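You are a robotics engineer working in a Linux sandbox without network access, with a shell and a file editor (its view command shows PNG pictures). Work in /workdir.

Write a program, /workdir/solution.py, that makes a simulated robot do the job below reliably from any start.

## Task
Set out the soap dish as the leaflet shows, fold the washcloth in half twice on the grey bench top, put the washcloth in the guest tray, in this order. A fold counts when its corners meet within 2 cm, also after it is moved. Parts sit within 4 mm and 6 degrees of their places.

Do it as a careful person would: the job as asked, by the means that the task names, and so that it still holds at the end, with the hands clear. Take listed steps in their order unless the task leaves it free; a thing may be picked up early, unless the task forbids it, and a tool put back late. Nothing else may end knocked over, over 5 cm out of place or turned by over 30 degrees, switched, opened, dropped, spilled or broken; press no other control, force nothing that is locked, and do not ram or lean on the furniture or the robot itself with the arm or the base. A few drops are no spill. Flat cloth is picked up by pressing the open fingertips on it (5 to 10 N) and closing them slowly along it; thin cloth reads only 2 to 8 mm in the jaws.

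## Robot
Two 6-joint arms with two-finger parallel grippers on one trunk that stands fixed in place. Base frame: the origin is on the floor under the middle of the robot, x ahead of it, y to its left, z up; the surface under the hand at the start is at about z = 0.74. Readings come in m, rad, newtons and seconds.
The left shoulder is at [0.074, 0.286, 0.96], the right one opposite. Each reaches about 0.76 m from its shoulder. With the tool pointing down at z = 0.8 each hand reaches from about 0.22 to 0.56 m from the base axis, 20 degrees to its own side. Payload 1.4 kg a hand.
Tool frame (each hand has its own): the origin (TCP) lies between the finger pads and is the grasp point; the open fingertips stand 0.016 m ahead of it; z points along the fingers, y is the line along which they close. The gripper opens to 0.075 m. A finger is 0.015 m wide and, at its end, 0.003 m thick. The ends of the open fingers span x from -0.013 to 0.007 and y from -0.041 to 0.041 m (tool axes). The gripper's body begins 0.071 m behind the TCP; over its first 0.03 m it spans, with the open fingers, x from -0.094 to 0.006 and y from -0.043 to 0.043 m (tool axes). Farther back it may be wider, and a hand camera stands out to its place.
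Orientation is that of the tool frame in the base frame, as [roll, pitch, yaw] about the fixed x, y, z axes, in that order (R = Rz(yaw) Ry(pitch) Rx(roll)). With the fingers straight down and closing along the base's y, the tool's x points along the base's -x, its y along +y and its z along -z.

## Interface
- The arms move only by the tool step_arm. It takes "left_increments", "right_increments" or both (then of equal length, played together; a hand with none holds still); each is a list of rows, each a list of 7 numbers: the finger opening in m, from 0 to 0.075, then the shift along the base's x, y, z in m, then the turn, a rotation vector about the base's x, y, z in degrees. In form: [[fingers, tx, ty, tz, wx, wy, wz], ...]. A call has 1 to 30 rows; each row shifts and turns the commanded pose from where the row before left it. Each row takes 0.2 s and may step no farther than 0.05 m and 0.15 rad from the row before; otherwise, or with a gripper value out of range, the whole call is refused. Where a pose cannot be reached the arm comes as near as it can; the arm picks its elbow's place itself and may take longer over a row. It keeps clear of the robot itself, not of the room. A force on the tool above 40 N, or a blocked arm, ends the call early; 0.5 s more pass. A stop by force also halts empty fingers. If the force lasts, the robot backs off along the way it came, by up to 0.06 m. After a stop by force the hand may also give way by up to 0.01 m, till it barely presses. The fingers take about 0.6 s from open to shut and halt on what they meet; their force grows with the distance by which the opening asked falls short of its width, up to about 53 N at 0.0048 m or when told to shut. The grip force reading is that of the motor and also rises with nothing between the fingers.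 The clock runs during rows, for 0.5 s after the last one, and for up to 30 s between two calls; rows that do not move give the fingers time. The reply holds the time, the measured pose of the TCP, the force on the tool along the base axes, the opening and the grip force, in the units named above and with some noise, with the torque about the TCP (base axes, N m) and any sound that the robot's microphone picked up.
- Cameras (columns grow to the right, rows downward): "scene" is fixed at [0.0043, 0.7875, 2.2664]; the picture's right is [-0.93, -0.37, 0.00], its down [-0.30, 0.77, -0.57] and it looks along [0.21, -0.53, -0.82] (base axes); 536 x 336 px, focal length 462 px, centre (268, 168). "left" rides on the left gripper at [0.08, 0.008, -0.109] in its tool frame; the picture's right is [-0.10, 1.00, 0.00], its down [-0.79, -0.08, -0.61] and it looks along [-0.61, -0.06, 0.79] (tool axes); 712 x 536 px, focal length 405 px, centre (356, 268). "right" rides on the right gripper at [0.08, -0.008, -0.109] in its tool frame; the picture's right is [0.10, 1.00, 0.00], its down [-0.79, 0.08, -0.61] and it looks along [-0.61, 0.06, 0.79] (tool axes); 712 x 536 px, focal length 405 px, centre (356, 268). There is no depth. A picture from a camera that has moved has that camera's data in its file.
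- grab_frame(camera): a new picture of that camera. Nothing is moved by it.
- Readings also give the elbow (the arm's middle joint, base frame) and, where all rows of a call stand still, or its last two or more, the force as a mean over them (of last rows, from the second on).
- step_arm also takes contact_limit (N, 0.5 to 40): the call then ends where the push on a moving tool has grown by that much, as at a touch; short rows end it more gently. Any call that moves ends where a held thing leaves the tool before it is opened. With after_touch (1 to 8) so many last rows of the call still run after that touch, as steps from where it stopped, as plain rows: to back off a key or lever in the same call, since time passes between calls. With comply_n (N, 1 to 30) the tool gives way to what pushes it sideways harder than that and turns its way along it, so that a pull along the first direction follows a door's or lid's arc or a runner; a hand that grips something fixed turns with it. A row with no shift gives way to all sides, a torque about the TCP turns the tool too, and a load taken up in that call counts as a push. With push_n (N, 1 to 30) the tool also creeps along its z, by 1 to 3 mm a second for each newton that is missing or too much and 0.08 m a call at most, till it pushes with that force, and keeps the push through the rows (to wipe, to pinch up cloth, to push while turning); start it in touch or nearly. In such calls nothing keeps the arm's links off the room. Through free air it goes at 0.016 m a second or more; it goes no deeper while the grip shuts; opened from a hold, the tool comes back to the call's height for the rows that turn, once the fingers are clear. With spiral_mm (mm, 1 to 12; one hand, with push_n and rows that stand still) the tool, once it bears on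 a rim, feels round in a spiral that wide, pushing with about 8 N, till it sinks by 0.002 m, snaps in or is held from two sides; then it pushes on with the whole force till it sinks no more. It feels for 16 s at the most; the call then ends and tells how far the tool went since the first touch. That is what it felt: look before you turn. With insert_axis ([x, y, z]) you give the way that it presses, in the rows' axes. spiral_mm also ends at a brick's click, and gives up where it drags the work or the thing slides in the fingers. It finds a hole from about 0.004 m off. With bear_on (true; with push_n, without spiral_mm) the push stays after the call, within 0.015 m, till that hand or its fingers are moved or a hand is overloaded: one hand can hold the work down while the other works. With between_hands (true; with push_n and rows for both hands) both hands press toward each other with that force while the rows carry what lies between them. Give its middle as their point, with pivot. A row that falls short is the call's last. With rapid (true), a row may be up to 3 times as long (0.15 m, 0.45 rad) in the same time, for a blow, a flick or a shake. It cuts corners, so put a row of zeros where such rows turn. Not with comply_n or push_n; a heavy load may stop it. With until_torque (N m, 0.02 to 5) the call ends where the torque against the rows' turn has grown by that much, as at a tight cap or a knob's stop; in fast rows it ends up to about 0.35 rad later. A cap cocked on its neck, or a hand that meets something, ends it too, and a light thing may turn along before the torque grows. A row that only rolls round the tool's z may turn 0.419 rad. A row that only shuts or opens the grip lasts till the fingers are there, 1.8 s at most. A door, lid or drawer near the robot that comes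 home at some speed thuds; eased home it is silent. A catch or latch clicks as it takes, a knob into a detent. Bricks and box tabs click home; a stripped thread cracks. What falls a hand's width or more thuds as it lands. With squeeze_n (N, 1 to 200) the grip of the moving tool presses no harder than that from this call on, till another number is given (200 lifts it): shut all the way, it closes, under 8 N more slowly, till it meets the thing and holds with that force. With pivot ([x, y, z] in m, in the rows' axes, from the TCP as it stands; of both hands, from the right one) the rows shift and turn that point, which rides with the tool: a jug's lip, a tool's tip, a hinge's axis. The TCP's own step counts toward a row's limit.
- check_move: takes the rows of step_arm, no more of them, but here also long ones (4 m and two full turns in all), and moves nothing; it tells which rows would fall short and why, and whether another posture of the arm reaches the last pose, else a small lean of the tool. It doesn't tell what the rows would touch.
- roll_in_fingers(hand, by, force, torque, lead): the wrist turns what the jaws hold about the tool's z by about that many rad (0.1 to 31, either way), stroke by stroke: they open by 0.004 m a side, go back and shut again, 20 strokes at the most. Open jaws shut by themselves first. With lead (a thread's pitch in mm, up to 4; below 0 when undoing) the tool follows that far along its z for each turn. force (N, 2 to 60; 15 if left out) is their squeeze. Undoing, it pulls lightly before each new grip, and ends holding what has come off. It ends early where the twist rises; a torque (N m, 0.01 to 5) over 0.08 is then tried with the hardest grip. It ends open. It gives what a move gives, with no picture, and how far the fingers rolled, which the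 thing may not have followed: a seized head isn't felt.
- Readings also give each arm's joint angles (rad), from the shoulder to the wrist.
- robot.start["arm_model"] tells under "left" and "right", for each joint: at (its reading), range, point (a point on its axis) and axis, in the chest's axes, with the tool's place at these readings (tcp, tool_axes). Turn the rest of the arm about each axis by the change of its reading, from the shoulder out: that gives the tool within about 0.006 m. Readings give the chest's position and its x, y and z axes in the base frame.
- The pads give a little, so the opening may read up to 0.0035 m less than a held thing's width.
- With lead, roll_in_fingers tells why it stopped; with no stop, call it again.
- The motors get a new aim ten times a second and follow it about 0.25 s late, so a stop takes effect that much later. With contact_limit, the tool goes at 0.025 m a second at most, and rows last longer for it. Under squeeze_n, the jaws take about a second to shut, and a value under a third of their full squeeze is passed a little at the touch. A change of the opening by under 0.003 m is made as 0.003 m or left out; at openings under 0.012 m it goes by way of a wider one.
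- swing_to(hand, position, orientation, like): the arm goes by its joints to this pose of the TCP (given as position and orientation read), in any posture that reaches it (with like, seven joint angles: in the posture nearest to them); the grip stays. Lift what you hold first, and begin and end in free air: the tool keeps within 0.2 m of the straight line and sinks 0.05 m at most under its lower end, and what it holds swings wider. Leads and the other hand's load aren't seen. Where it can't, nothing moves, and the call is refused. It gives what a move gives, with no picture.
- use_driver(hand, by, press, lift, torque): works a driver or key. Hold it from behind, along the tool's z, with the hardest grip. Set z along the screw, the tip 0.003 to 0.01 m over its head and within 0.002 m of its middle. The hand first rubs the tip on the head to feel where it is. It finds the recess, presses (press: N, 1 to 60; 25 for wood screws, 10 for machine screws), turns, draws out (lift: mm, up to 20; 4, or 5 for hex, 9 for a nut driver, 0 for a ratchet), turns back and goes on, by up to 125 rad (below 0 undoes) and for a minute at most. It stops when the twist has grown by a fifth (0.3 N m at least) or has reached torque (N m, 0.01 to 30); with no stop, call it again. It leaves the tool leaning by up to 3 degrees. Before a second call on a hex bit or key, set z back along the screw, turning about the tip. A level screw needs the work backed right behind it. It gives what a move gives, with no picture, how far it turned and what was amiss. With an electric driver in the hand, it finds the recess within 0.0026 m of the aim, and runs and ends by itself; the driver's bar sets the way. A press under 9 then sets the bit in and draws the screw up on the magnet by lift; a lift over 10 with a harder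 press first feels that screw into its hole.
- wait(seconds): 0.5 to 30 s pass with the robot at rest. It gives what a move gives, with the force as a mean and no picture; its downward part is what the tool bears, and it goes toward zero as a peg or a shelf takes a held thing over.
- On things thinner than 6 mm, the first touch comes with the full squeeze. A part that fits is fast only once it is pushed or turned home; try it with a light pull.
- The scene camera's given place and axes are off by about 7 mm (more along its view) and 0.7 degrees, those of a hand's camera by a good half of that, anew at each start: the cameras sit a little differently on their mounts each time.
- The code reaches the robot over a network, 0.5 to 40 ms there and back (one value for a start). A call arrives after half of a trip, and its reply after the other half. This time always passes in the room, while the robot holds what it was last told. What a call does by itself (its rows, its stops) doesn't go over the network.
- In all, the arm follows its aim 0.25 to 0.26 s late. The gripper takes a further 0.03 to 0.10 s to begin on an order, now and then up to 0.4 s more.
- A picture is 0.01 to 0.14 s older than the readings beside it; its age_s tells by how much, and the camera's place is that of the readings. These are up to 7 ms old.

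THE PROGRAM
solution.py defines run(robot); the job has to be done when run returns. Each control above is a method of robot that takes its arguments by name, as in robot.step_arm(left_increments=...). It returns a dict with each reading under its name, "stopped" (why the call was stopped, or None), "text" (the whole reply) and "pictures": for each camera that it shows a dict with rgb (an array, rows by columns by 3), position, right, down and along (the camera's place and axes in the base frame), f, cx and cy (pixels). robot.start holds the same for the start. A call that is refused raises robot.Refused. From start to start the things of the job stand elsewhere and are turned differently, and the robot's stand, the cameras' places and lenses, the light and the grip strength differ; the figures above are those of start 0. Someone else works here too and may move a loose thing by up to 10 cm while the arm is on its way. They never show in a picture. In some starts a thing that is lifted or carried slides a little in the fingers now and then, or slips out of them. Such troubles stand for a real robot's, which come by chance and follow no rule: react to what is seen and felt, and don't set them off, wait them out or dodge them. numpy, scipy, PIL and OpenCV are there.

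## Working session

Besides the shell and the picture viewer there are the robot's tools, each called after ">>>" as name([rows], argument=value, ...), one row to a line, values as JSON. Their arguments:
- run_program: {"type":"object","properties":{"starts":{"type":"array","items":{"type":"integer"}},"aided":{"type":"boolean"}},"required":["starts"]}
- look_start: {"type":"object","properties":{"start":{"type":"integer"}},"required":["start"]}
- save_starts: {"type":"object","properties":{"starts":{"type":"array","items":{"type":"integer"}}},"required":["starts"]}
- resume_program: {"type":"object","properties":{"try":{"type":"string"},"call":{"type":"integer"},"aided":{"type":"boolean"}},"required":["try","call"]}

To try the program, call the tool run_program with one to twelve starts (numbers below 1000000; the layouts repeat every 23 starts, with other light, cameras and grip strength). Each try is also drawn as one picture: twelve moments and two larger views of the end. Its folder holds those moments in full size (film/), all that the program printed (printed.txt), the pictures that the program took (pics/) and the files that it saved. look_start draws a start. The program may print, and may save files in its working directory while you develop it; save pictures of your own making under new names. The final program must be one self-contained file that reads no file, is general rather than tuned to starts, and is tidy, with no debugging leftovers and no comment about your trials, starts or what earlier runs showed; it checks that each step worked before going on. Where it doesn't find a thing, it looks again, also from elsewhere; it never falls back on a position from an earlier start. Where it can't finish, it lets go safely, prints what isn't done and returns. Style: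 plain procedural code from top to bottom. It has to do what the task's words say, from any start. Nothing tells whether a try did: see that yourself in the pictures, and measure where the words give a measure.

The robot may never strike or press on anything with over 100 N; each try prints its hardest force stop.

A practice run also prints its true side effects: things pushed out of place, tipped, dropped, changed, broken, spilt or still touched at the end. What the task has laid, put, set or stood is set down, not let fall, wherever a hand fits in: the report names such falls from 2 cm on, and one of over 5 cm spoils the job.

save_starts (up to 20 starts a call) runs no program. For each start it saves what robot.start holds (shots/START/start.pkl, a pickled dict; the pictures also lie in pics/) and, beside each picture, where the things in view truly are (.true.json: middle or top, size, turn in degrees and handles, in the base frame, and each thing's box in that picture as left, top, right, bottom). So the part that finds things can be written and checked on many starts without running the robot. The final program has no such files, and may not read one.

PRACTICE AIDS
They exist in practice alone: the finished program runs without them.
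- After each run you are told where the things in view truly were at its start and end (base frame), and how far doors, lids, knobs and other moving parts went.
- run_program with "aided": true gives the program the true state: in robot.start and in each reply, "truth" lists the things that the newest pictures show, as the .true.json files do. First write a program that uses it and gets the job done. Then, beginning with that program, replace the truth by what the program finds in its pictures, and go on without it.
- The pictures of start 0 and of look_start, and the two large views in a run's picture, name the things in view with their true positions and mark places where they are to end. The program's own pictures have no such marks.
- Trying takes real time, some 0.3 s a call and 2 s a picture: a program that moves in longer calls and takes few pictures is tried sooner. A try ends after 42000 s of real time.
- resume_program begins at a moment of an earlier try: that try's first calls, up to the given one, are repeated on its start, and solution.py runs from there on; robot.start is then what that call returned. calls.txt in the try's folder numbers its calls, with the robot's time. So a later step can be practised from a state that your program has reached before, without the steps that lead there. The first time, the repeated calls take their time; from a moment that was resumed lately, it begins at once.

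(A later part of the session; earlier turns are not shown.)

```bash
cd /workdir; cat src/10_arm.py; cat dev/hooks.py; cat dev/e16.py
```

```text
"""Sets out the soap dish, folds the washcloth in half twice and lays it in the guest tray.

The arms' readings are some degrees off, so both arms are first calibrated on pictures of the
tray. Every thing is then measured again from close by before it is taken or set down, and each
step is checked in a new picture. Lengths are in m, angles in rad, places in the base frame.
"""
from itertools import permutations, product

import cv2
import numpy as np
from scipy import ndimage
from scipy.optimize import least_squares
from scipy.spatial.distance import cdist
from scipy.spatial.transform import Rotation

HANDS = ("left", "right")
OTHER = {"left": "right", "right": "left"}
BENCH_Z = 0.74
UP = np.array([0.0, 0.0, 1.0])
DEG = np.pi / 180

ROBOT = {}    # the link to the robot and its last reply
ARM = {}      # by hand: model, calibration and state of the command
THINGS = {}   # by name: where the thing was last measured
MARKS = {}    # by name: the things that haven't been moved since, as landmarks
SIGHTS = []   # measurements of landmarks, for the calibration
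BENCH = {}    # the bench top's front and left edges
ASKEW = {}    # by name: how a seated part lies off its place, in the tray's axes


# ------------------------------------------------------------------ geometry

def turn(vector):
    return cv2.Rodrigues(np.asarray(vector, float))[0]


def turn_of(matrix):
    return Rotation.from_matrix(matrix).as_rotvec()


def yaw_matrix(yaw):
    return turn([0, 0, yaw])


def yaw_of(matrix):
    return np.arctan2(matrix[1, 0], matrix[0, 0])


def wrap(angle, period=2 * np.pi):
    return (angle + period / 2) % period - period / 2


def unit(vector):
    return vector / (np.linalg.norm(vector, axis=-1, keepdims=True) + 1e-12)


def heading(yaw):
    return np.array([np.cos(yaw), np.sin(yaw), 0.0])


def compose(a, b):
    """Poses are pairs of a position and a rotation matrix."""
    return a[0] + a[1] @ b[0], a[1] @ b[1]


def inverse(a):
    return -a[1].T @ a[0], a[1].T


def flat_pose(x, y, z, yaw):
    return np.array([x, y, z], float), yaw_matrix(yaw)


def apart(a, b, lever=0.06):
    """The distance of two poses, with their turn counted at this lever."""
    return np.linalg.norm(np.r_[a[0] - b[0], lever * turn_of(a[1] @ b[1].T)])


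def raised(pose, height):
    return pose[0] + height * UP, pose[1]


def tipped(pose, way, tilt):
    """The fingertips' pose with the fingers tipped so that they point along way."""
    return pose[0], turn(np.cross(way, UP) * tilt) @ pose[1]


# ------------------------------------------------------------------ the arms

JOINTS = [0, 1, 3, 4, 5, 6]
UPRIGHT = np.array([0, 0, 1, 1, 1, 0]) * np.pi / 2
DOWN = np.diag([-1.0, 1.0, -1.0])
TIP = np.array([-0.001, 0.0, 0.016])   # between the fingertips, in the tool frame
OPEN = 0.075
FRICTION = np.array([0.0055, 0.021, 0.016, 0.010, 0.009, 0.010])   # how far a joint trails
STIFFNESS = np.array([80.0, 80.0, 80.0, 10.0, 10.0, 10.0])         # of the joints, in N m/rad

# Spread of an arm's errors: joint zeros, shift and tilt of its base, shift and turn of its hand, sag.
ERROR_SPREAD = np.r_[np.array([1, 1.5, 1.5, 3, 3, 3]) * DEG, [0.008] * 3, [0.6 * DEG] * 2,
                     [0.003] * 3, [1.5 * DEG] * 3, [0.02] * 2]


def tool_axes(yaw, lean=0.0, side=0.0):
    """Fingers down and closing across the heading yaw; lean tips them towards that heading."""
    return yaw_matrix(yaw) @ turn([side, 0, 0]) @ turn([0, -lean, 0]) @ DOWN


def chain(hand, q):
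    """The model's TCP pose at these joint angles, with a point and the axis of each joint."""
    arm = ARM[hand]
    pose, points, axes = (np.zeros(3), np.eye(3)), [], []
    for point, axis, angle in zip(arm["point"], arm["axis"], q - arm["at"]):
        points.append(pose[0] + pose[1] @ point)
        axes.append(pose[1] @ axis)
        step = turn(axis * angle)
        pose = compose(pose, (point - step @ point, step))
    return compose(pose, arm["tcp"]), np.array(points), np.array(axes)


def model_joints(hand, positions, axes):
    """Joint angles that give these TCP poses in the model; a stretched arm where too far."""
    tcp, points, joint_axes = ARM[hand]["upright"]
    wrist = np.array([points[3, 0], points[3, 1], points[4, 2]])
    fore = points[3] - points[2]
    upper, lower = np.linalg.norm(points[2] - points[1]), np.linalg.norm(fore)
    w = positions + axes @ (DOWN.T @ (wrist - tcp[0])) - np.r_[points[0, :2], points[1, 2]]
    swing = np.arctan2(w[:, 1], w[:, 0])
    local = Rotation.from_rotvec(np.outer(-swing, UP)).as_matrix() @ axes @ DOWN.T
    pitch = np.arctan2(local[:, 0, 2], local[:, 2, 2])
    tilt = -np.arcsin(np.clip(local[:, 1, 2], -1, 1))
    roll = np.arctan2(local[:, 1, 0], local[:, 1, 1])
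    drop = points[3, 2] - wrist[2]
    out = np.hypot(w[:, 0], w[:, 1]) - (points[1, 0] - points[0, 0]) + drop * np.sin(pitch)
    high = w[:, 2] + drop * np.cos(pitch)
    bend = np.arccos(np.clip((out ** 2 + high ** 2 - upper ** 2 - lower ** 2) / (2 * upper * lower), -1, 1))
    shoulder = np.arctan2(out, high) - np.arctan2(lower * np.sin(bend), upper + lower * np.cos(bend))
    elbow = bend - np.arctan2(fore[0], fore[2])
    return UPRIGHT + np.c_[swing * np.sign(joint_axes[0, 2]), shoulder, elbow, pitch - shoulder - elbow,
                           tilt * np.sign(joint_axes[4, 0]), roll * np.sign(joint_axes[5, 2])]


def sag_levers(q):
    """Rough level distance of the wrist from the shoulder and from the elbow."""
    fore = 0.25 * np.sin(q[..., 1] + q[..., 2] - 0.24)
    return np.stack([0.26 * np.sin(q[..., 1]) + fore - 0.35, fore - 0.2], -1)


def error_frames(hand):
    error, shoulder = ARM[hand]["error"], ARM[hand]["upright"][1][1]
    tilt = turn([error[9], error[10], 0])
    return (shoulder - tilt @ shoulder + error[6:9], tilt), (TIP + error[11:14], turn(error[14:17]))


def tip_pose(hand, q, with_twists=False):
    """Calibrated pose of the fingertips; on request also its twist for each of the arm's errors."""
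    error, levers = ARM[hand]["error"], sag_levers(q)
    base, mount = error_frames(hand)
    tcp, points, axes = chain(hand, q + error[:6] + np.r_[0, error[17:] * levers, 0, 0, 0])
    pose = compose(compose(base, tcp), mount)
    if not with_twists:
        return pose
    joints = np.c_[np.cross(axes, pose[0] - base[0] - points @ base[1].T), axes]
    level, none = np.eye(3)[:2], np.zeros((3, 3))
    return pose, np.r_[joints, np.c_[np.eye(3), none], np.c_[np.cross(level, pose[0] - points[1]), level],
                       np.c_[pose[1].T, none], np.c_[none, pose[1].T], joints[1:3] * levers[:, None]].T


def joints_for(hand, poses):
    """Joint readings that put the fingertips at these poses, and how much room the joints have left."""
    error = ARM[hand]["error"]
    base, mount = (inverse(frame) for frame in error_frames(hand))
    positions, axes = np.array([p[0] for p in poses]), np.array([p[1] for p in poses])
    q = model_joints(hand, (positions + axes @ mount[0]) @ base[1].T + base[0], base[1] @ axes @ mount[1])
    q -= error[:6]
    q[:, 1:3] -= error[17:] * sag_levers(q)
    low, high = ARM[hand]["range"].T
    return np.clip(q, low, high), np.minimum(q - low, high - q).min(1)


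def in_reach(hand, poses, room=0.03):
    return joints_for(hand, poses)[1].min() > room


def hand_pose(hand):
    return tip_pose(hand, ARM[hand]["q"])


def read_tcp(reply, hand):
    return (np.array(reply[hand + "_position"]),
            Rotation.from_euler("xyz", reply[hand + "_orientation"]).as_matrix())


def take_reading(reply):
    ROBOT["reply"] = reply
    for hand in HANDS:
        arm, (position, axes) = ARM[hand], read_tcp(reply, hand)
        q = model_joints(hand, position[None], axes[None])[0]
        arm.update(lead=arm["lead"] + arm.get("q", q) - q, q=q, width=reply[hand + "_grip_width"])


def camera_pose(picture):
    axes = np.array([picture["right"], picture["down"], picture["along"]], float).T
    return np.array(picture["position"], float), Rotation.from_matrix(axes).as_matrix()


def set_up(robot):
    ROBOT["link"] = robot
    for store in (THINGS, MARKS, SIGHTS, BENCH):
        store.clear()
    ASKEW.update({name: np.zeros(6) for name in PARTS})
    start = robot.start
    chest = np.array(start["chest position"])
    for hand in HANDS:
        model = start["arm_model"][hand]
        limits = np.array(model["range"])[JOINTS] + np.outer(FRICTION + 0.012, [1, -1])
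        limits[2, 0] = 0.69   # the elbow stays bent, since a stretched arm is hard to steer
        tips = compose(read_tcp(start, hand), (TIP, np.eye(3)))
        ARM[hand] = {
            "at": np.array(model["at"])[JOINTS], "range": limits,
            "point": np.array(model["point"])[JOINTS] + chest, "axis": unit(np.array(model["axis"])[JOINTS]),
            "tcp": (np.array(model["tcp"]) + chest, Rotation.from_matrix(np.array(model["tool_axes"]).T).as_matrix()),
            "camera": compose(inverse(tips), camera_pose(start["pictures"][hand])),
            "error": np.zeros(len(ERROR_SPREAD)), "grip": OPEN}
        forget_lead(hand)
        ARM[hand]["upright"] = chain(hand, UPRIGHT)
    take_reading(start)


# ------------------------------------------------------------------ moving

def forget_lead(hand):
    """After a stop the command stands about at the reading, until the joints show how they trail it."""
    ARM[hand].update(lead=np.zeros(6), bias=np.zeros(6), unsure=np.ones(6, bool))


def send(rows, **options):
    """Plays rows for one or both hands and tells whether they ran in full."""
    count = len(next(iter(rows.values())))
    for first in range(0, count, 30):
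        lists = {hand + "_increments": np.asarray(part[first:first + 30], float).tolist()
                 for hand, part in rows.items()}
        reply = ROBOT["link"].step_arm(**lists, **options)
        take_reading(reply)
        if reply["stopped"] or "out of reach" in reply["text"]:
            for hand in rows:
                forget_lead(hand)
            return False
    return True


def still_rows(openings):
    return [[opening, 0, 0, 0, 0, 0, 0] for opening in openings]


def rows_along(hand, commands):
    """Rows that take the hand's command through these joint angles."""
    arm = ARM[hand]
    poses = [chain(hand, q)[0] for q in [arm["q"] + arm["lead"], *commands]]
    return np.array([np.r_[arm["grip"], b[0] - a[0], turn_of(b[1] @ a[1].T) / DEG] for a, b in zip(poses, poses[1:])])


def send_commands(commands, rest=1, **options):
    rows = {hand: rows_along(hand, path) for hand, path in commands.items()}
    sizes = np.max([np.maximum(np.linalg.norm(r[:, 1:4], axis=1) / 0.049, np.linalg.norm(r[:, 4:], axis=1) / 8.4)
                    for r in rows.values()], axis=0)
    pieces = sizes.astype(int) + 1
    for hand, part in rows.items():
        part[:, 1:] /= pieces[:, None]
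        rows[hand] = list(np.repeat(part, pieces, axis=0)) + still_rows([ARM[hand]["grip"]] * rest)
    if not send(rows, **options):
        return False
    for hand, path in commands.items():
        ARM[hand]["lead"] = path[-1] - ARM[hand]["q"]
    return True


def follow(paths, touching=False, push=0.0, rest=1, **options):
    """Takes the joints along these paths. Each command leads its joint by what friction holds back,
    and by as much more as presses the fingertips down with the force push."""
    commands, ways, biases, before = {}, {}, {}, {hand: ARM[hand]["q"] for hand in paths}
    for hand, path in paths.items():
        aim, lead, way = ARM[hand]["q"], ARM[hand]["lead"] - ARM[hand]["bias"], np.zeros(6)
        biases[hand] = -push * tip_pose(hand, path[-1], True)[1][2, :6] / STIFFNESS
        commands[hand] = []
        for q in path:
            moves = abs(q - aim) > 0.0015
            way = np.where(moves, np.sign(q - aim), way)
            pull = np.clip(way * lead, 0.85 * FRICTION, 2.5 * FRICTION) if len(path) == 1 else FRICTION
            lead = np.where(moves, way * pull, lead)
            aim = np.where(moves, q, aim)
            commands[hand].append(aim + lead + biases[hand])
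        ways[hand] = way
    if not send_commands(commands, rest, **options):
        return False
    for hand in paths:
        arm = ARM[hand]
        arm["bias"] = biases[hand]
        if not touching and not push:
            gone = abs(arm["q"] - before[hand]) * (ways[hand] != 0)
            trust = (gone > 0.004) * np.where(arm["unsure"], 1.0, np.where(gone > 0.1, 0.6, 0.2))
            arm["lead"] += trust * (ways[hand] * FRICTION - arm["lead"])
            arm["unsure"] &= trust == 0
    return True


def eased(count):
    """Fractions of a move that starts briskly and ends gently."""
    share = np.arange(1, count + 1) / count
    return np.sin(share * np.pi / 2) if count > 2 else share


def between(a, b, share):
    return a[0] + share * (b[0] - a[0]), turn(share * turn_of(b[1] @ a[1].T)) @ a[1]


def move(targets, step=0.025, within=None, **options):
    """Moves the fingertips in straight lines; with within, goes on until they are that near."""
    starts = {hand: hand_pose(hand) for hand in targets}
    count = 1 + int(max(max(np.linalg.norm(pose[0] - starts[hand][0]) / step,
                            np.linalg.norm(turn_of(pose[1] @ starts[hand][1].T)) / 0.1)
                        for hand, pose in targets.items()))
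    done = follow({hand: joints_for(hand, [between(starts[hand], pose, s) for s in eased(count)])[0]
                   for hand, pose in targets.items()}, **options)
    for hand, pose in targets.items() if within else ():
        settle(hand, pose, within)
    return done


def miss(hand, pose):
    return apart(hand_pose(hand), pose)


def nudge(hand, point, shift, yaw=0.0):
    """Shifts a point that rides with the hand by a little, and turns it. The wrist sticks least, so it does
    the work; the shoulder joins in only to change the height."""
    pose, twists = tip_pose(hand, ARM[hand]["q"], True)
    speeds = np.r_[twists[:3, :6] + np.cross(twists[3:, :6].T, point - pose[0]).T, twists[5:, :6]]
    aims, joints = ([0, 1, 2, 3], [1, 3, 4, 5]) if shift[2] else ([0, 1, 3], [3, 4, 5])
    q, (low, high) = ARM[hand]["q"].copy(), ARM[hand]["range"].T
    q[joints] += np.linalg.solve(speeds[np.ix_(aims, joints)], np.r_[shift, yaw][aims])
    if (q < low - 0.005).any() or (q > high + 0.005).any():
        q = joints_for(hand, [(pose[0] + shift, yaw_matrix(yaw) @ pose[1])])[0][0]
    return follow({hand: [np.clip(q, low, high)]})


def settle(hand, pose, within):
    """Makes up for what the fingertips still miss of a pose near by, till they are about this near to it."""
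    for slack in within * np.array([1, 1, 1, 1.3, 1.7, 2.5]):
        now = hand_pose(hand)
        shift, twist = pose[0] - now[0], turn_of(pose[1] @ now[1].T)
        if np.linalg.norm(shift) > 0.016 or np.linalg.norm(twist[:2]) > 25 * slack:
            follow({hand: joints_for(hand, [pose])[0]})
        elif np.linalg.norm([*shift, 0.04 * twist[2]]) > slack:
            nudge(hand, now[0], shift * [1, 1, abs(shift[2]) > 0.7 * slack], twist[2])
        else:
            break


def press(hands, force):
    """Lowers the fingertips onto what is just beneath them, and presses with this force."""
    for _ in range(5):
        before = {hand: hand_pose(hand) for hand in hands}
        follow({hand: joints_for(hand, [raised(before[hand], -0.001)])[0] for hand in hands}, push=force, rest=0)
        if all(before[hand][0][2] - hand_pose(hand)[0][2] < 0.0015 for hand in hands):
            break


def travel(hand, pose, height=0.0):
    """Goes to a pose by the joints; on the way the fingertips keep above height and both ends."""
    for _ in range(3):
        now, width = hand_pose(hand), ARM[hand]["width"]
        far = np.linalg.norm((pose[0] - now[0])[:2]) > 0.03 or np.linalg.norm(turn_of(pose[1] @ now[1].T)) > 0.4
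        floor = max(min(now[0][2], pose[0][2]), height if far else 0.0)
        stops = [ARM[hand]["q"]] + [lifted_joints(hand, end, floor) for end in (now, pose)]
        stops.append(joints_for(hand, [pose])[0][0])
        path = []
        for leg, (a, b) in enumerate(zip(stops, stops[1:])):
            size = np.max(abs(b - a) / [0.08, 0.08, 0.1, 0.12, 0.12, 0.13])
            for share in eased(int(size * 1.3) + 2) if size > 0.02 else ():
                q = a + share * (b - a)
                path.append(lifted_joints(hand, tip_pose(hand, q), floor) if leg == 1 else q)
        if not path or follow({hand: path}, rest=2):
            return True
        if ARM[hand]["grip"] == 0 and ARM[hand]["width"] < 0.7 * width:
            break   # what it held is gone
    return False


def lifted_joints(hand, pose, floor=0.0):
    """Joint angles for this pose, raised to floor if lower. The tool tips outwards to spare the arm,
    and stays short of a place that is too far even so."""
    position = np.r_[pose[0][:2], max(pose[0][2], floor)]
    away, tips = unit((position - ARM[hand]["point"][0]) * [1, 1, 0]), np.arange(0, 1.2, 0.01)
    axes = Rotation.from_rotvec(np.outer(tips, np.cross(away, UP))).as_matrix() @ pose[1]
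    for short in np.arange(0, 0.3, 0.01):
        q, room = joints_for(hand, [(position - short * away, tool) for tool in axes])
        stretched = q[:, 2] <= ARM[hand]["range"][2, 0]
        if not stretched.all():
            break
    return q[np.argmin(tips + 20 * np.maximum(-room, 0) + np.maximum(0.85 - q[:, 2], 0) + 100 * stretched)]


def set_grip(hand, opening, rows=4, **options):
    ARM[hand]["grip"] = opening
    return any(send({hand: still_rows([opening] * rows)}, **options) for _ in range(3))


def back_off(hand, height=0.05):
    move({hand: tip_pose(hand, lifted_joints(hand, raised(hand_pose(hand), height)))}, 0.012)


def park(hand):
    """Takes the arm out to its own side, clear of the other one."""
    yaw = (0.35 if hand == "left" else -0.35)
    pose = np.r_[ARM[hand]["point"][0][:2], 0.98] + 0.22 * heading(yaw), tool_axes(yaw, 5 * DEG)
    if np.linalg.norm(hand_pose(hand)[0] - pose[0]) > 0.04:
        travel(hand, pose, 0.87)
# ---------------- dev hooks (never in the final file)
import pickle, os, time, json, traceback
np.set_printoptions(precision=4, suppress=True, linewidth=220)
_LOG = open('dbg.txt', 'w')
_FLOG = open('force.txt', 'w')
_T0 = time.process_time()
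def dbg(*a):
    n = ROBOT['link'].n if ROBOT else 0
    print(f'[{n}]', *[(f'{x:.4f}' if isinstance(x, (float, np.floating)) else x) for x in a], file=_LOG, flush=True)
def ps(p): return f'({p[0][0]:.4f} {p[0][1]:.4f} {p[0][2]:.4f} | {yaw_of(p[1])/DEG:.1f})'
class Proxy:
    def __init__(s, robot, n=0):
        s.r = robot; s.start = robot.start; s.Refused = robot.Refused; s.n = n; s.truth = {}; s.note(robot.start)
    def note(s, r):
        for t in r.get('truth') or []:
            s.truth[t['name'] + ('' if 'centre' in t else ' top')] = t
    def __getattr__(s, name):
        f = getattr(s.r, name)
        def g(**k):
            r = f(**k); s.n += 1; s.note(r)
            if name != 'grab_frame' and 'left_contact_force' in r:
                print(s.n, round(r['time_s'], 1), *[(h[0], np.round(r[h + '_contact_force']).tolist(), np.round(np.array(r[h + '_joint angles'])[JOINTS], 2).tolist(), r[h + '_grip_width']) for h in HANDS if h + '_increments' in k], file=_FLOG, flush=True)
            if r.get('stopped') or 'out of reach' in r.get('text', ''):
                dbg('STOP', r.get('stopped'), [l[:300] for l in r['text'].split('\n') if not l.startswith(('left_', 'right_', 'chest', 'time_s', 'stopped'))])
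            for line in r.get('text', '').split('\n'):
                if 'heard' in line.lower() or 'sound' in line.lower() or 'thud' in line.lower(): dbg('SOUND', line[:200])
            return r
        return g
_NAMES = {'tray': 'guest tray', 'dish': 'soap dish', 'rest': 'slatted soap rest', 'soap': 'soap bar'}
def true_pose(n):
    t = ROBOT['link'].truth.get(_NAMES[n])
    return t and flat_pose(*t['centre'][:2], t['foot_top_z'][0], t['yaw'] * DEG)
def true_lie(n):
    p, t = true_pose(n), true_pose('tray')
    if not p or not t: return ''
    tr = ROBOT['link'].truth[_NAMES[n]]; o = compose(inverse(seat_of(n, t)), p)
    return f"TRUE {(o[0] * 1000).round(1)} yaw {wrap(yaw_of(o[1]), np.pi) / DEG:.1f} tilt {tr['tilt']}"
def true_cloth():
    t = ROBOT['link'].truth.get('washcloth')
    return t and np.array(t['own_corners'])
_VIEWS = []
_look = look
def look(camera):
    v = _look(camera); L = ROBOT['link']
    _VIEWS.append({'n': L.n, 'camera': camera, 'q': v.get('q'), 'width': v.get('width'), 'f': v['f'], 'centre': v['centre'], 'pose': v['pose'],
                   'truth': dict(L.truth), 'error': {h: ARM[h]['error'] for h in HANDS}, 'mount': {h: ARM[h]['camera'] for h in HANDS},
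                   'qs': {h: ARM[h]['q'] for h in HANDS}, 'widths': {h: ARM[h]['width'] for h in HANDS},
                   'things': dict(THINGS), 'bench': dict(BENCH)})
    v['n'] = L.n
    pickle.dump((ARM, _VIEWS), open('views.pkl', 'wb'))
    return v
def checkpoint(name):
    L = ROBOT['link']
    set_grip('left', ARM['left']['grip'], 1)
    pickle.dump((ARM, THINGS, MARKS, SIGHTS, BENCH, L.n, L.truth), open(f'state_{name}.pkl', 'wb'))
    dbg('CHECKPOINT', name, 'call', L.n, 'cpu', time.process_time() - _T0)
def restore(robot, path):
    a, t, m, s, b, n, truth = pickle.load(open(path, 'rb'))
    ARM.update(a); THINGS.update(t); MARKS.update(m); SIGHTS.extend(s); BENCH.update(b)
    ROBOT['link'] = Proxy(robot, n); ROBOT['link'].truth = truth | ROBOT['link'].truth
    for h in HANDS: ARM[h]['range'][2, 0] = 0.69; ARM[h].setdefault('bias', np.zeros(6))
    take_reading(robot.start)
def resume_state(robot, pattern):
    import glob
    best = None
    for path in glob.glob('/workdir/runs/' + pattern):
        a = pickle.load(open(path, 'rb'))[0]; ARM.update(a)
        d = sum(np.linalg.norm(chain(h, a[h]['q'])[0][0] - np.array(robot.start[h + '_position'])) for h in HANDS)
        if best is None or d < best[0]: best = d, path
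    restore(robot, best[1]); dbg('restored', best)
    return int(best[1].split('_start')[1].split('/')[0])
def start_number(): return int(os.getcwd().split('_start')[-1])
def cloth_log(tag, cam='scene'):
    t = ROBOT['link'].truth.get('washcloth')
    if not t: return ''
    look(cam); t = ROBOT['link'].truth.get('washcloth')
    c = np.array(t['own_corners']); c[:, 2] -= BENCH_Z
    d = lambda i, j: int(round(np.linalg.norm(c[i] - c[j]) * 1000))
    dbg('CLOTH', tag, (c * 1000).round().astype(int).tolist(), 'd03', d(0, 3), 'd12', d(1, 2), 'd01', d(0, 1), 'd23', d(2, 3), 'd02', d(0, 2), 'd13', d(1, 3), 'open', t['lies_open'], 'top', round(t['top_z'] - BENCH_Z, 3),
        'w', [ARM[h]['width'] for h in HANDS], 't', ROBOT['reply']['time_s'])
    return ''
def pinch_log(poses):
    out = ''
    for h, p in poses.items():
        n = hand_pose(h); d = n[0] - p[0]; close = unit(p[1][:, 1] * [1, 1, 0])
        out += f"{h[0]}: along {d @ close * 1000:.1f} across {d @ np.cross(close, UP) * 1000:.1f} z {d[2] * 1000:.1f} tilt {(np.arcsin(n[1][2, 1]) - np.arcsin(p[1][2, 1])) / DEG:.2f} yaw {turn_of(n[1] @ p[1].T)[2] / DEG:.1f} w {ARM[h]['width'] * 1000:.1f} | "
    return out
def bx(b): return b and f"{ps(b['pose'])} size {(b['size']*1000).round()} stray {b['stray']*1000:.0f} gaps {(b['gaps']*1000).round()} corners {(b['corners'][:, :2]*1000).round().astype(int).tolist()}"
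_run = globals().get('run')
def run(robot):
    _run(Proxy(robot))
TRY = {}
def corner_log(tag):
    if not ROBOT['link'].truth.get('washcloth'): return ''
    look('scene'); c = true_cloth()
    if tag in ('quarter', 'start') or 'ORDER' not in TRY: TRY['ORDER'] = np.argsort(c[:, 2]); TRY['AX'] = np.eye(3)
    if tag in ('hanging', 'laid'): TRY['AX'] = yaw_matrix(yaw_of(hand_pose('right')[1]) + np.pi)
    c = c[TRY['ORDER']]; d = (c - c.mean(0)) * 1000 @ TRY['AX']
    xy = max(np.linalg.norm((a - b)[:2]) for a in d for b in d)
    dbg('CORNERS', f"{tag} x {d[:, 0].round().astype(int).tolist()} y {d[:, 1].round().astype(int).tolist()} z {((c[:, 2] - BENCH_Z) * 1000).round().astype(int).tolist()} xy {xy:.0f} top {(ROBOT['link'].truth['washcloth']['top_z'] - BENCH_Z) * 1000:.0f} w {ARM['left']['width']} {ARM['right']['width']}".replace(', ', ','))
    return ''
_WALL = time.time(); CAP = 100 * 60
class TimeUp(Exception): pass
_getattr = Proxy.__getattr__
def _capped(s, name):
    if time.time() - _WALL > CAP: raise TimeUp()
    return _getattr(s, name)
Proxy.__getattr__ = _capped
COUNT = {}; LINE = []
_checkpoint = checkpoint
def checkpoint(name):
    COUNT[name] = COUNT.get(name, 0) + 1
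    _checkpoint(f'{name}{COUNT[name] if COUNT[name] > 1 else ""}'); dbg('WALL', round((time.time() - _WALL) / 60), 'sim', ROBOT['reply']['time_s'])
    if name == 'parts': LINE.append(f"{ROBOT['link'].n} " + parts_report())
    if name in ('quarter', 'stowed'): corner_log(name)
    c = true_cloth()
    if c is None: return
    d = lambda i, j: np.linalg.norm((c[i] - c[j])[:2]) * 1000
    if name == 'flat': LINE.append(f"F{min(d(i, i - 1) for i in range(4)):.0f}")
    if name == 'half': LINE.append(f"H{min(max(d(0, 3), d(1, 2)), max(d(0, 1), d(2, 3))):.0f}")
    if name in ('quarter', 'stowed'): LINE.append(f"{name[0].upper()}{max(d(i, j) for i in range(4) for j in range(i)):.0f}")
def _count(name, mark):
    f = globals()[name]
    def g(*a, **k): LINE.append(mark); return f(*a, **k)
    globals()[name] = g
for _n, _m in (('spread', 's'), ('shake_out', 'k'), ('take_folded', 't'), ('lay_in_tray', 'l'), ('draw_in', 'd')): _count(_n, _m)
def parts_report():
    t = true_pose('tray'); out = ''
    for n in PARTS:
        p = ROBOT['link'].truth.get(_NAMES[n])
        if p and t:
            o = compose(inverse(seat_of(n, t)), true_pose(n)); out += f"{n[0]}{(o[0]*1000).round().astype(int).tolist()}{round(wrap(yaw_of(o[1]), np.pi) / DEG)}/{p['tilt']} ".replace(', ', ',')
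    return out
def run(robot):
    try: _run(Proxy(robot))
    except TimeUp: LINE.append('time up')
    except Exception: dbg(traceback.format_exc()); LINE.append('EXC')
    LINE.append(f'wall {(time.time() - _WALL) / 60:.0f}')
    dbg('SUMMARY', *LINE); print(*LINE)
```

```bash
cd /workdir; for r in runs/042_start{90,92,94,101,104,105,107,109,111,114} ; do echo == $r; grep -E "CORNERS|\] laid|\] in |\] under" $r/dbg.txt | head -12 | cut -c1-150; done
```

```text
== runs/042_start90
[540] CORNERS quarter x [-4,0,2,1] y [4,4,-8,1] z [3,8,14,21] xy 13 top 33 w 0.0 0.0
[561] under l: along -0.2 across -0.9 z 3.8 tilt 0.01 yaw 0.2 w 60.0 |  
[564] CORNERS left shut x [-3,2,3,-1] y [3,3,-9,2] z [3,8,14,21] xy 13 top 35 w 0.0072 0.0
[571] CORNERS propped x [-3,2,7,-7] y [2,2,-7,4] z [3,7,13,23] xy 18 top 96 w 0.0072 0.07
[573] in r: along -0.0 across 1.4 z 2.3 tilt 0.57 yaw 0.5 w 70.0 |  
[578] CORNERS right shut x [-4,3,9,-7] y [1,-2,-5,6] z [14,17,30,31] xy 19 top 38 w 0.0072 0.0087
[585] CORNERS hanging x [-3,5,6,-8] y [-4,-5,0,8] z [202,208,224,214] xy 18 top 224 w 0.0401 0.0085
[590] CORNERS laid x [-6,0,11,-6] y [-2,-6,0,9] z [31,38,51,49] xy 20 top 54 w 0.0401 0.0085
[590] laid r: along -5.4 across 2.3 z -3.0 tilt -1.54 yaw -0.2 w 8.5 |   
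[602] CORNERS stowed x [-5,0,7,-1] y [0,-4,-5,9] z [8,10,17,33] xy 16 top 44 w 0.0401 0.0
== runs/042_start92
[479] CORNERS quarter x [-6,1,8,-3] y [1,-5,-3,6] z [3,8,17,22] xy 13 top 29 w 0.0 0.0
[502] under l: along 1.6 across 1.2 z 3.5 tilt 0.49 yaw 0.5 w 60.1 |  
[505] CORNERS left shut x [-6,1,7,-3] y [-1,-5,-2,6] z [3,8,17,22] xy 13 top 39 w 0.0076 0.0
[514] CORNERS propped x [-6,1,11,-6] y [-1,-5,-2,8] z [3,7,14,23] xy 19 top 99 w 0.0076 0.0695
[516] in r: along 1.2 across 3.0 z 2.8 tilt 0.66 yaw 0.4 w 69.8 |  
[521] CORNERS right shut x [-8,4,12,-8] y [-3,-7,1,9] z [19,26,35,36] xy 22 top 42 w 0.0076 0.0086
[528] CORNERS hanging x [-6,5,12,-10] y [-9,-8,6,11] z [210,219,220,215] xy 24 top 221 w 0.0396 0.0086
[533] CORNERS laid x [-8,3,13,-8] y [-7,-8,6,9] z [39,48,51,51] xy 25 top 55 w 0.0396 0.0083
[533] laid r: along -3.5 across -1.3 z -3.1 tilt -1.65 yaw -0.8 w 8.3 |   
[544] CORNERS stowed x [-6,0,11,-5] y [-7,-12,4,15] z [8,11,19,28] xy 27 top 42 w 0.0396 0.0
== runs/042_start94
[582] CORNERS quarter x [-1,10,-1,-9] y [1,0,-6,4] z [3,9,18,24] xy 19 top 38 w 0.0 0.0
[602] under l: along 0.7 across 0.8 z 3.2 tilt 0.22 yaw 0.3 w 59.7 |  
[605] CORNERS left shut x [1,13,-1,-14] y [2,1,-6,3] z [3,9,18,23] xy 27 top 45 w 0.007 0.0
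[612] CORNERS propped x [6,11,-7,-9] y [-3,-6,-3,14] z [3,8,17,39] xy 28 top 102 w 0.007 0.0699
[614] in r: along -2.1 across 1.8 z 0.4 tilt 0.15 yaw -0.0 w 69.9 |  
[619] CORNERS right shut x [16,22,19,-57] y [-2,-8,-11,21] z [9,9,39,55] xy 84 top 55 w 0.007 0.01
[626] CORNERS hanging x [18,23,18,-58] y [-14,-17,-1,33] z [205,209,229,212] xy 96 top 231 w 0.04 0.0095
[630] CORNERS laid x [16,22,24,-62] y [-9,-12,-4,25] z [24,27,55,53] xy 92 top 62 w 0.04 0.0092
[630] laid r: along -6.3 across -1.3 z -4.6 tilt -2.99 yaw -1.1 w 9.2 |   
[656] CORNERS stowed x [3,16,-4,-16] y [-10,-10,5,15] z [8,11,22,26] xy 41 top 39 w 0.04 0.0
== runs/042_start101
[449] CORNERS quarter x [-3,-1,1,3] y [-1,-1,-2,4] z [3,9,18,27] xy 8 top 32 w 0.0 0.0
[474] under l: along -8.7 across 0.7 z 3.4 tilt -0.70 yaw -1.0 w 59.8 |  
[477] under l: along 3.0 across 1.9 z 8.8 tilt 0.79 yaw 0.0 w 60.2 |  
[480] CORNERS left shut x [-3,-2,1,4] y [-1,-1,-2,4] z [3,9,17,27] xy 8 top 39 w 0.0045 0.0
[517] under l: along -11.0 across 0.6 z 3.0 tilt -0.66 yaw -1.2 w 60.2 |  
[520] under l: along 2.1 across 3.0 z 7.4 tilt 0.38 yaw 0.0 w 60.5 |  
[523] CORNERS left shut x [-2,-1,1,2] y [-1,-1,-1,4] z [3,9,18,27] xy 6 top 43 w 0.008 0.0
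[532] CORNERS propped x [0,-4,2,1] y [-1,-3,-2,6] z [3,11,23,30] xy 10 top 106 w 0.008 0.0698
[534] in r: along -1.0 across 2.8 z 3.4 tilt 0.81 yaw 0.1 w 70.1 |  
[539] CORNERS right shut x [2,-3,0,1] y [0,-4,-4,7] z [37,42,46,44] xy 12 top 46 w 0.008 0.009
[545] CORNERS hanging x [4,-4,-2,2] y [-1,-5,-1,7] z [235,240,243,238] xy 13 top 243 w 0.04 0.009
[549] CORNERS laid x [2,-4,0,2] y [-2,-4,-2,8] z [62,68,70,64] xy 13 top 71 w 0.04 0.009
== runs/042_start104
[483] CORNERS quarter x [-6,1,6,0] y [-3,-3,0,7] z [3,8,15,23] xy 12 top 31 w 0.0 0.0
[504] under l: along -10.6 across -1.2 z 1.1 tilt -1.25 yaw -1.1 w 59.6 |  
[507] under l: along 2.3 across 1.9 z 5.7 tilt 0.65 yaw 0.1 w 59.6 |  
[510] CORNERS left shut x [-5,2,6,-2] y [-3,-2,0,7] z [3,8,15,23] xy 11 top 39 w 0.008 0.0
[520] CORNERS propped x [-3,1,8,-6] y [-4,-4,-1,9] z [3,8,13,24] xy 17 top 103 w 0.008 0.0698
[522] in r: along 0.0 across 1.0 z 2.0 tilt 0.61 yaw 0.3 w 69.8 |  
[527] CORNERS right shut x [-14,5,13,-3] y [6,-7,-4,4] z [11,28,33,32] xy 29 top 39 w 0.008 0.0086
[534] CORNERS hanging x [-11,4,11,-4] y [-3,-5,1,6] z [198,227,231,222] xy 22 top 231 w 0.04 0.0086
[539] CORNERS laid x [-16,2,16,-2] y [-1,-5,0,5] z [24,47,47,47] xy 32 top 53 w 0.04 0.0086
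[539] laid r: along -8.2 across 4.1 z -6.6 tilt -2.67 yaw -0.3 w 8.6 |   
[551] CORNERS stowed x [-8,-2,10,0] y [-6,-12,1,16] z [8,12,18,29] xy 28 top 42 w 0.04 0.0
== runs/042_start105
[466] CORNERS quarter x [-2,3,2,-5] y [2,-5,-1,5] z [3,8,16,21] xy 13 top 30 w 0.0 0.0
[486] under l: along -1.0 across 1.2 z 5.5 tilt 0.30 yaw -0.3 w 59.8 |  
[489] CORNERS left shut x [-2,4,3,-6] y [1,-5,0,5] z [3,8,16,21] xy 14 top 42 w 0.0077 0.0
[496] CORNERS propped x [1,4,4,-9] y [0,-6,0,8] z [3,8,17,29] xy 19 top 101 w 0.0077 0.0701
[498] in r: along 0.8 across 3.0 z 1.8 tilt 0.23 yaw -0.0 w 70.1 |  
[503] CORNERS right shut x [3,7,3,-12] y [-3,-9,4,8] z [24,35,36,39] xy 25 top 45 w 0.0077 0.0084
[510] CORNERS hanging x [4,8,2,-14] y [-8,-5,5,8] z [224,237,229,226] xy 25 top 239 w 0.0397 0.0084
[514] CORNERS laid x [3,8,2,-13] y [-6,-8,5,9] z [36,49,46,48] xy 27 top 60 w 0.0397 0.0084
[514] laid r: along -8.0 across -3.3 z -6.8 tilt -3.33 yaw -0.8 w 8.4 |   
[525] CORNERS stowed x [1,7,2,-10] y [-8,-15,7,16] z [8,13,20,26] xy 35 top 33 w 0.0397 0.0
== runs/042_start107
[507] CORNERS quarter x [-5,2,4,0] y [-1,-4,-4,9] z [3,7,16,22] xy 14 top 28 w 0.0 0.0
[528] under l: along 1.0 across 1.6 z 5.2 tilt 0.52 yaw -0.1 w 60.3 |  
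[531] CORNERS left shut x [-5,2,3,-1] y [-2,-4,-4,9] z [3,7,16,22] xy 14 top 38 w 0.008 0.0
[541] CORNERS propped x [-5,1,4,1] y [-2,-4,-4,10] z [3,7,16,26] xy 14 top 98 w 0.008 0.0698
[543] in r: along 0.9 across 2.2 z 3.6 tilt 0.86 yaw 0.4 w 70.1 |  
[548] CORNERS right shut x [-3,3,4,-4] y [-1,-7,-3,11] z [21,27,39,41] xy 19 top 41 w 0.008 0.0085
[555] CORNERS hanging x [-2,4,4,-5] y [-8,-9,3,14] z [222,231,237,228] xy 24 top 238 w 0.04 0.0083
[560] CORNERS laid x [-4,4,5,-5] y [-4,-8,0,12] z [31,37,48,47] xy 21 top 52 w 0.04 0.0083
[560] laid r: along -1.2 across 0.0 z -9.2 tilt -2.09 yaw -1.0 w 8.3 |   
[571] CORNERS stowed x [-5,3,3,-1] y [-6,-9,-2,17] z [8,11,21,27] xy 26 top 40 w 0.04 0.0
== runs/042_start109
[514] CORNERS quarter x [8,3,-2,-8] y [4,-6,1,1] z [3,4,18,23] xy 16 top 30 w 0.0 0.0
[538] under l: along 1.4 across -0.1 z 3.8 tilt 0.52 yaw 0.3 w 59.5 |  
[541] CORNERS left shut x [7,3,-2,-9] y [4,-6,2,1] z [3,4,18,23] xy 16 top 38 w 0.0074 0.0
[551] CORNERS propped x [17,-1,-2,-16] y [4,-8,0,3] z [3,5,19,29] xy 33 top 99 w 0.0074 0.0695
[553] in r: along -1.8 across 4.4 z 3.7 tilt 0.41 yaw -0.4 w 69.9 |  
[558] CORNERS right shut x [16,-2,3,-18] y [-7,-5,-3,14] z [11,19,38,24] xy 40 top 43 w 0.0074 0.0093
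[565] CORNERS hanging x [19,-2,3,-19] y [-8,-8,8,7] z [206,216,223,204] xy 41 top 237 w 0.0405 0.0093
[570] CORNERS laid x [12,-1,6,-17] y [-16,-5,8,12] z [20,33,46,29] xy 40 top 58 w 0.0405 0.0091
[570] laid r: along -10.2 across -1.8 z -9.1 tilt -3.53 yaw -1.2 w 9.1 |   
[601] CORNERS stowed x [12,4,0,-16] y [-3,-16,1,17] z [8,8,23,26] xy 39 top 38 w 0.0405 0.0
== runs/042_start111
[518] CORNERS quarter x [1,7,-1,-8] y [10,12,-16,-7] z [3,8,11,19] xy 29 top 38 w 0.0 0.0
[538] under l: along -0.1 across -2.2 z 4.1 tilt -0.44 yaw 0.3 w 60.4 |  
[541] CORNERS left shut x [3,10,-1,-11] y [10,13,-16,-8] z [3,8,9,18] xy 31 top 42 w 0.0088 0.0
[551] CORNERS propped x [12,18,-19,-11] y [4,5,-10,3] z [3,7,20,35] xy 40 top 104 w 0.0088 0.0696
[553] in r: along -2.6 across 8.0 z 6.1 tilt 0.72 yaw -0.5 w 70.0 |  
[558] CORNERS right shut x [-4,6,7,-8] y [2,-1,-7,5] z [13,17,30,29] xy 19 top 44 w 0.0088 0.0088
[565] CORNERS hanging x [-3,6,5,-9] y [-3,-3,-2,7] z [199,207,221,212] xy 18 top 221 w 0.04 0.0088
[569] CORNERS laid x [-4,6,7,-9] y [-1,-3,-3,7] z [34,39,54,50] xy 19 top 61 w 0.04 0.0088
[569] laid r: along -4.0 across -0.0 z -1.0 tilt -1.44 yaw 0.6 w 8.8 |   
[580] CORNERS stowed x [-3,8,3,-9] y [-1,-1,-7,8] z [8,11,23,30] xy 19 top 52 w 0.04 0.0
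== runs/042_start114
[598] CORNERS quarter x [-3,3,2,-2] y [0,0,-5,5] z [3,7,18,23] xy 11 top 32 w 0.0 0.0
[620] under l: along 3.4 across 2.5 z 10.0 tilt 0.94 yaw 0.1 w 60.2 |  
[623] CORNERS left shut x [-3,3,2,-3] y [0,0,-5,4] z [3,7,18,23] xy 10 top 45 w 0.008 0.0
[632] CORNERS propped x [-3,4,5,-5] y [0,0,-5,6] z [3,6,17,25] xy 15 top 106 w 0.008 0.0697
[634] in r: along -1.0 across 1.5 z 3.4 tilt 0.52 yaw 0.2 w 70.1 |  
[639] CORNERS right shut x [-13,-2,13,1] y [7,3,-9,1] z [9,10,32,33] xy 31 top 44 w 0.008 0.0087
[645] CORNERS hanging x [-8,2,9,-3] y [2,-5,-2,6] z [201,209,227,220] xy 17 top 227 w 0.0401 0.0087
[650] CORNERS laid x [-10,-2,11,1] y [4,-5,-4,5] z [34,35,53,52] xy 23 top 59 w 0.0401 0.0087
[650] laid r: along -7.1 across 0.6 z -4.8 tilt -2.12 yaw -0.6 w 8.7 |   
[661] CORNERS stowed x [-5,0,6,0] y [-2,-7,-3,12] z [8,11,24,31] xy 19 top 44 w 0.0401 0.0
```

```bash
cd /workdir; for r in runs/041_start{70,72,79,85,87,89} ; do echo == $r; grep -E "CORNERS|\] laid|\] in |\] under" $r/dbg.txt | head -11 | cut -c1-150; done
```

```text
== runs/041_start70
[546] CORNERS quarter x [5,4,-2,-7] y [8,4,-12,0] z [3,9,17,26] xy 21 top 31 w 0.0 0.0
[568] under l: along 0.3 across -0.2 z 6.8 tilt 0.11 yaw 0.2 w 60.2 |  
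[571] CORNERS left shut x [5,4,-1,-8] y [8,4,-12,0] z [3,9,17,26] xy 21 top 39 w 0.008 0.0
[581] CORNERS propped x [6,5,-3,-8] y [6,2,-12,3] z [3,9,17,25] xy 20 top 101 w 0.008 0.0698
[583] in r: along -0.6 across 0.4 z 1.3 tilt 0.24 yaw 0.1 w 70.1 |  
[588] CORNERS right shut x [3,6,-2,-7] y [2,-1,-8,7] z [15,23,39,37] xy 16 top 39 w 0.008 0.0086
[595] CORNERS hanging x [2,7,-2,-7] y [-11,-2,3,11] z [212,221,235,223] xy 24 top 235 w 0.04 0.0086
[600] CORNERS laid x [1,5,1,-7] y [-6,-3,-1,11] z [28,42,56,49] xy 19 top 56 w 0.04 0.0083
[600] laid r: along 1.4 across 0.6 z 1.7 tilt -0.14 yaw -0.4 w 8.3 |   
[611] CORNERS stowed x [2,6,-3,-6] y [1,-3,-8,10] z [8,14,25,32] xy 18 top 35 w 0.04 0.0
== runs/041_start72
[469] CORNERS quarter x [-1,4,-1,-3] y [3,5,-10,4] z [3,8,15,29] xy 16 top 33 w 0.0 0.0
[490] under l: along 1.4 across 1.1 z 1.1 tilt 0.37 yaw -0.1 w 59.6 |  
[493] CORNERS left shut x [-1,5,-1,-4] y [2,4,-11,4] z [3,8,15,29] xy 16 top 40 w 0.0088 0.0
[502] CORNERS propped x [-2,3,0,-2] y [1,3,-10,7] z [3,7,17,25] xy 17 top 101 w 0.0088 0.0699
[504] in r: along -0.3 across 3.4 z 1.9 tilt 0.46 yaw -0.1 w 70.0 |  
[509] CORNERS right shut x [-8,7,2,-1] y [5,-1,-9,4] z [20,27,40,35] xy 17 top 40 w 0.0088 0.0085
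[516] CORNERS hanging x [-6,7,1,-1] y [-3,-2,-1,6] z [213,225,237,226] xy 13 top 237 w 0.0398 0.0084
[521] CORNERS laid x [-10,5,4,1] y [-1,-3,-3,7] z [32,43,56,44] xy 15 top 56 w 0.0398 0.0084
[521] laid r: along -1.6 across -0.8 z 0.7 tilt -0.78 yaw -1.0 w 8.4 |   
[532] CORNERS stowed x [-2,0,1,1] y [-5,-6,-4,15] z [8,13,26,35] xy 21 top 45 w 0.0398 0.0
== runs/041_start79
[477] CORNERS quarter x [-2,1,0,2] y [5,5,-11,0] z [3,9,17,23] xy 16 top 33 w 0.0 0.0
[499] under l: along 0.4 across 0.9 z 4.4 tilt 0.16 yaw 0.2 w 60.1 |  
[502] CORNERS left shut x [-2,0,0,2] y [4,5,-10,1] z [3,9,18,23] xy 16 top 38 w 0.0073 0.0
[508] CORNERS propped x [-2,1,1,-1] y [3,4,-11,3] z [3,8,17,22] xy 15 top 98 w 0.0073 0.07
[510] in r: along -0.3 across 1.5 z 2.0 tilt 0.24 yaw 0.3 w 70.0 |  
[515] CORNERS right shut x [-3,2,2,0] y [1,1,-8,6] z [18,24,37,36] xy 14 top 39 w 0.0073 0.0083
[522] CORNERS hanging x [-2,3,1,-2] y [-5,-2,-2,9] z [209,215,228,221] xy 14 top 228 w 0.0403 0.0083
[527] CORNERS laid x [-5,0,7,-2] y [-5,-5,-1,11] z [26,31,45,44] xy 16 top 51 w 0.0403 0.0083
[527] laid r: along 0.4 across 1.0 z 0.5 tilt -0.75 yaw -0.6 w 8.3 |   
[538] CORNERS stowed x [-3,0,1,2] y [-1,-4,-7,11] z [8,14,23,30] xy 18 top 35 w 0.0403 0.0
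== runs/041_start85
[533] CORNERS quarter x [5,0,0,-5] y [5,-3,-2,1] z [3,8,18,25] xy 11 top 29 w 0.0 0.0
[553] under l: along -12.3 across 0.6 z 1.2 tilt -0.82 yaw -1.5 w 60.5 |  
[556] CORNERS left shut x [5,-1,0,-5] y [4,-4,-2,1] z [3,8,18,25] xy 10 top 43 w 0.0078 0.0
[565] CORNERS propped x [14,-6,-2,-5] y [6,-4,-3,1] z [3,7,16,24] xy 22 top 103 w 0.0078 0.0702
[567] in r: along -0.8 across 1.1 z 2.3 tilt 0.37 yaw -0.0 w 70.4 |  
[572] CORNERS right shut x [13,-10,0,-3] y [4,1,-3,-1] z [21,31,38,40] xy 23 top 42 w 0.0078 0.0085
[579] CORNERS hanging x [16,-10,-1,-5] y [1,-2,-1,2] z [219,225,234,233] xy 26 top 234 w 0.0398 0.0085
[583] CORNERS laid x [12,-10,1,-3] y [-2,-1,-1,4] z [39,51,59,57] xy 22 top 59 w 0.0398 0.0085
[583] laid r: along -4.4 across -4.4 z -0.2 tilt -1.86 yaw -0.1 w 8.5 |   
[594] CORNERS stowed x [12,-4,-5,-4] y [2,-12,-1,11] z [8,16,24,31] xy 23 top 36 w 0.0398 0.0
== runs/041_start87
[560] CORNERS quarter x [3,4,-2,-6] y [-1,-2,-4,7] z [3,9,19,26] xy 13 top 30 w 0.0 0.0
[585] under l: along 0.4 across 0.6 z 6.1 tilt 0.31 yaw -0.1 w 59.6 |  
[588] CORNERS left shut x [4,5,-2,-7] y [-1,-2,-4,7] z [3,9,19,27] xy 15 top 39 w 0.0076 0.0
[598] CORNERS propped x [2,4,-1,-5] y [-2,-3,-5,9] z [3,9,18,27] xy 15 top 100 w 0.0074 0.0699
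[600] in r: along -3.0 across 2.0 z 2.0 tilt 0.02 yaw -0.3 w 70.2 |  
[605] CORNERS right shut x [1,7,-2,-6] y [0,-2,-5,6] z [19,27,34,32] xy 15 top 37 w 0.0074 0.0087
[612] CORNERS hanging x [2,8,-4,-5] y [-5,-2,0,8] z [212,221,229,219] xy 17 top 229 w 0.0405 0.0087
[616] CORNERS laid x [0,8,-1,-7] y [-4,-3,-2,9] z [34,43,54,43] xy 19 top 54 w 0.0405 0.0087
[616] laid r: along -3.3 across -0.3 z 1.4 tilt -1.38 yaw -1.3 w 8.7 |   
[627] CORNERS stowed x [-1,6,-1,-4] y [-4,-8,-3,15] z [8,14,23,31] xy 25 top 43 w 0.0405 0.0
== runs/041_start89
[606] CORNERS quarter x [7,0,-3,-5] y [18,11,-15,-15] z [3,8,9,16] xy 35 top 31 w 0.0 0.0
[626] under l: along 1.2 across 0.4 z 7.9 tilt 0.55 yaw 0.4 w 59.9 |  
[629] CORNERS left shut x [8,0,-2,-4] y [18,11,-15,-14] z [3,8,9,16] xy 34 top 38 w 0.0076 0.0
[638] CORNERS propped x [14,1,-7,-9] y [19,9,-15,-13] z [3,8,15,23] xy 40 top 100 w 0.0076 0.07
[640] in r: along 0.0 across 2.3 z 3.0 tilt 0.33 yaw 0.2 w 70.3 |  
[645] CORNERS right shut x [12,-1,-3,-7] y [14,4,-10,-9] z [3,18,34,40] xy 30 top 40 w 0.0076 0.0084
[652] CORNERS hanging x [-9,6,3,-1] y [-18,6,4,8] z [180,210,233,235] xy 28 top 235 w 0.0398 0.0084
[657] CORNERS laid x [6,-4,0,-2] y [1,3,-3,0] z [8,27,48,53] xy 10 top 54 w 0.0398 0.0084
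[657] laid r: along 0.5 across -1.2 z -1.4 tilt -0.18 yaw -0.4 w 8.4 |   
[668] CORNERS stowed x [13,-4,-4,-5] y [13,4,-10,-7] z [8,13,16,27] xy 28 top 34 w 0.0398 0.0
```

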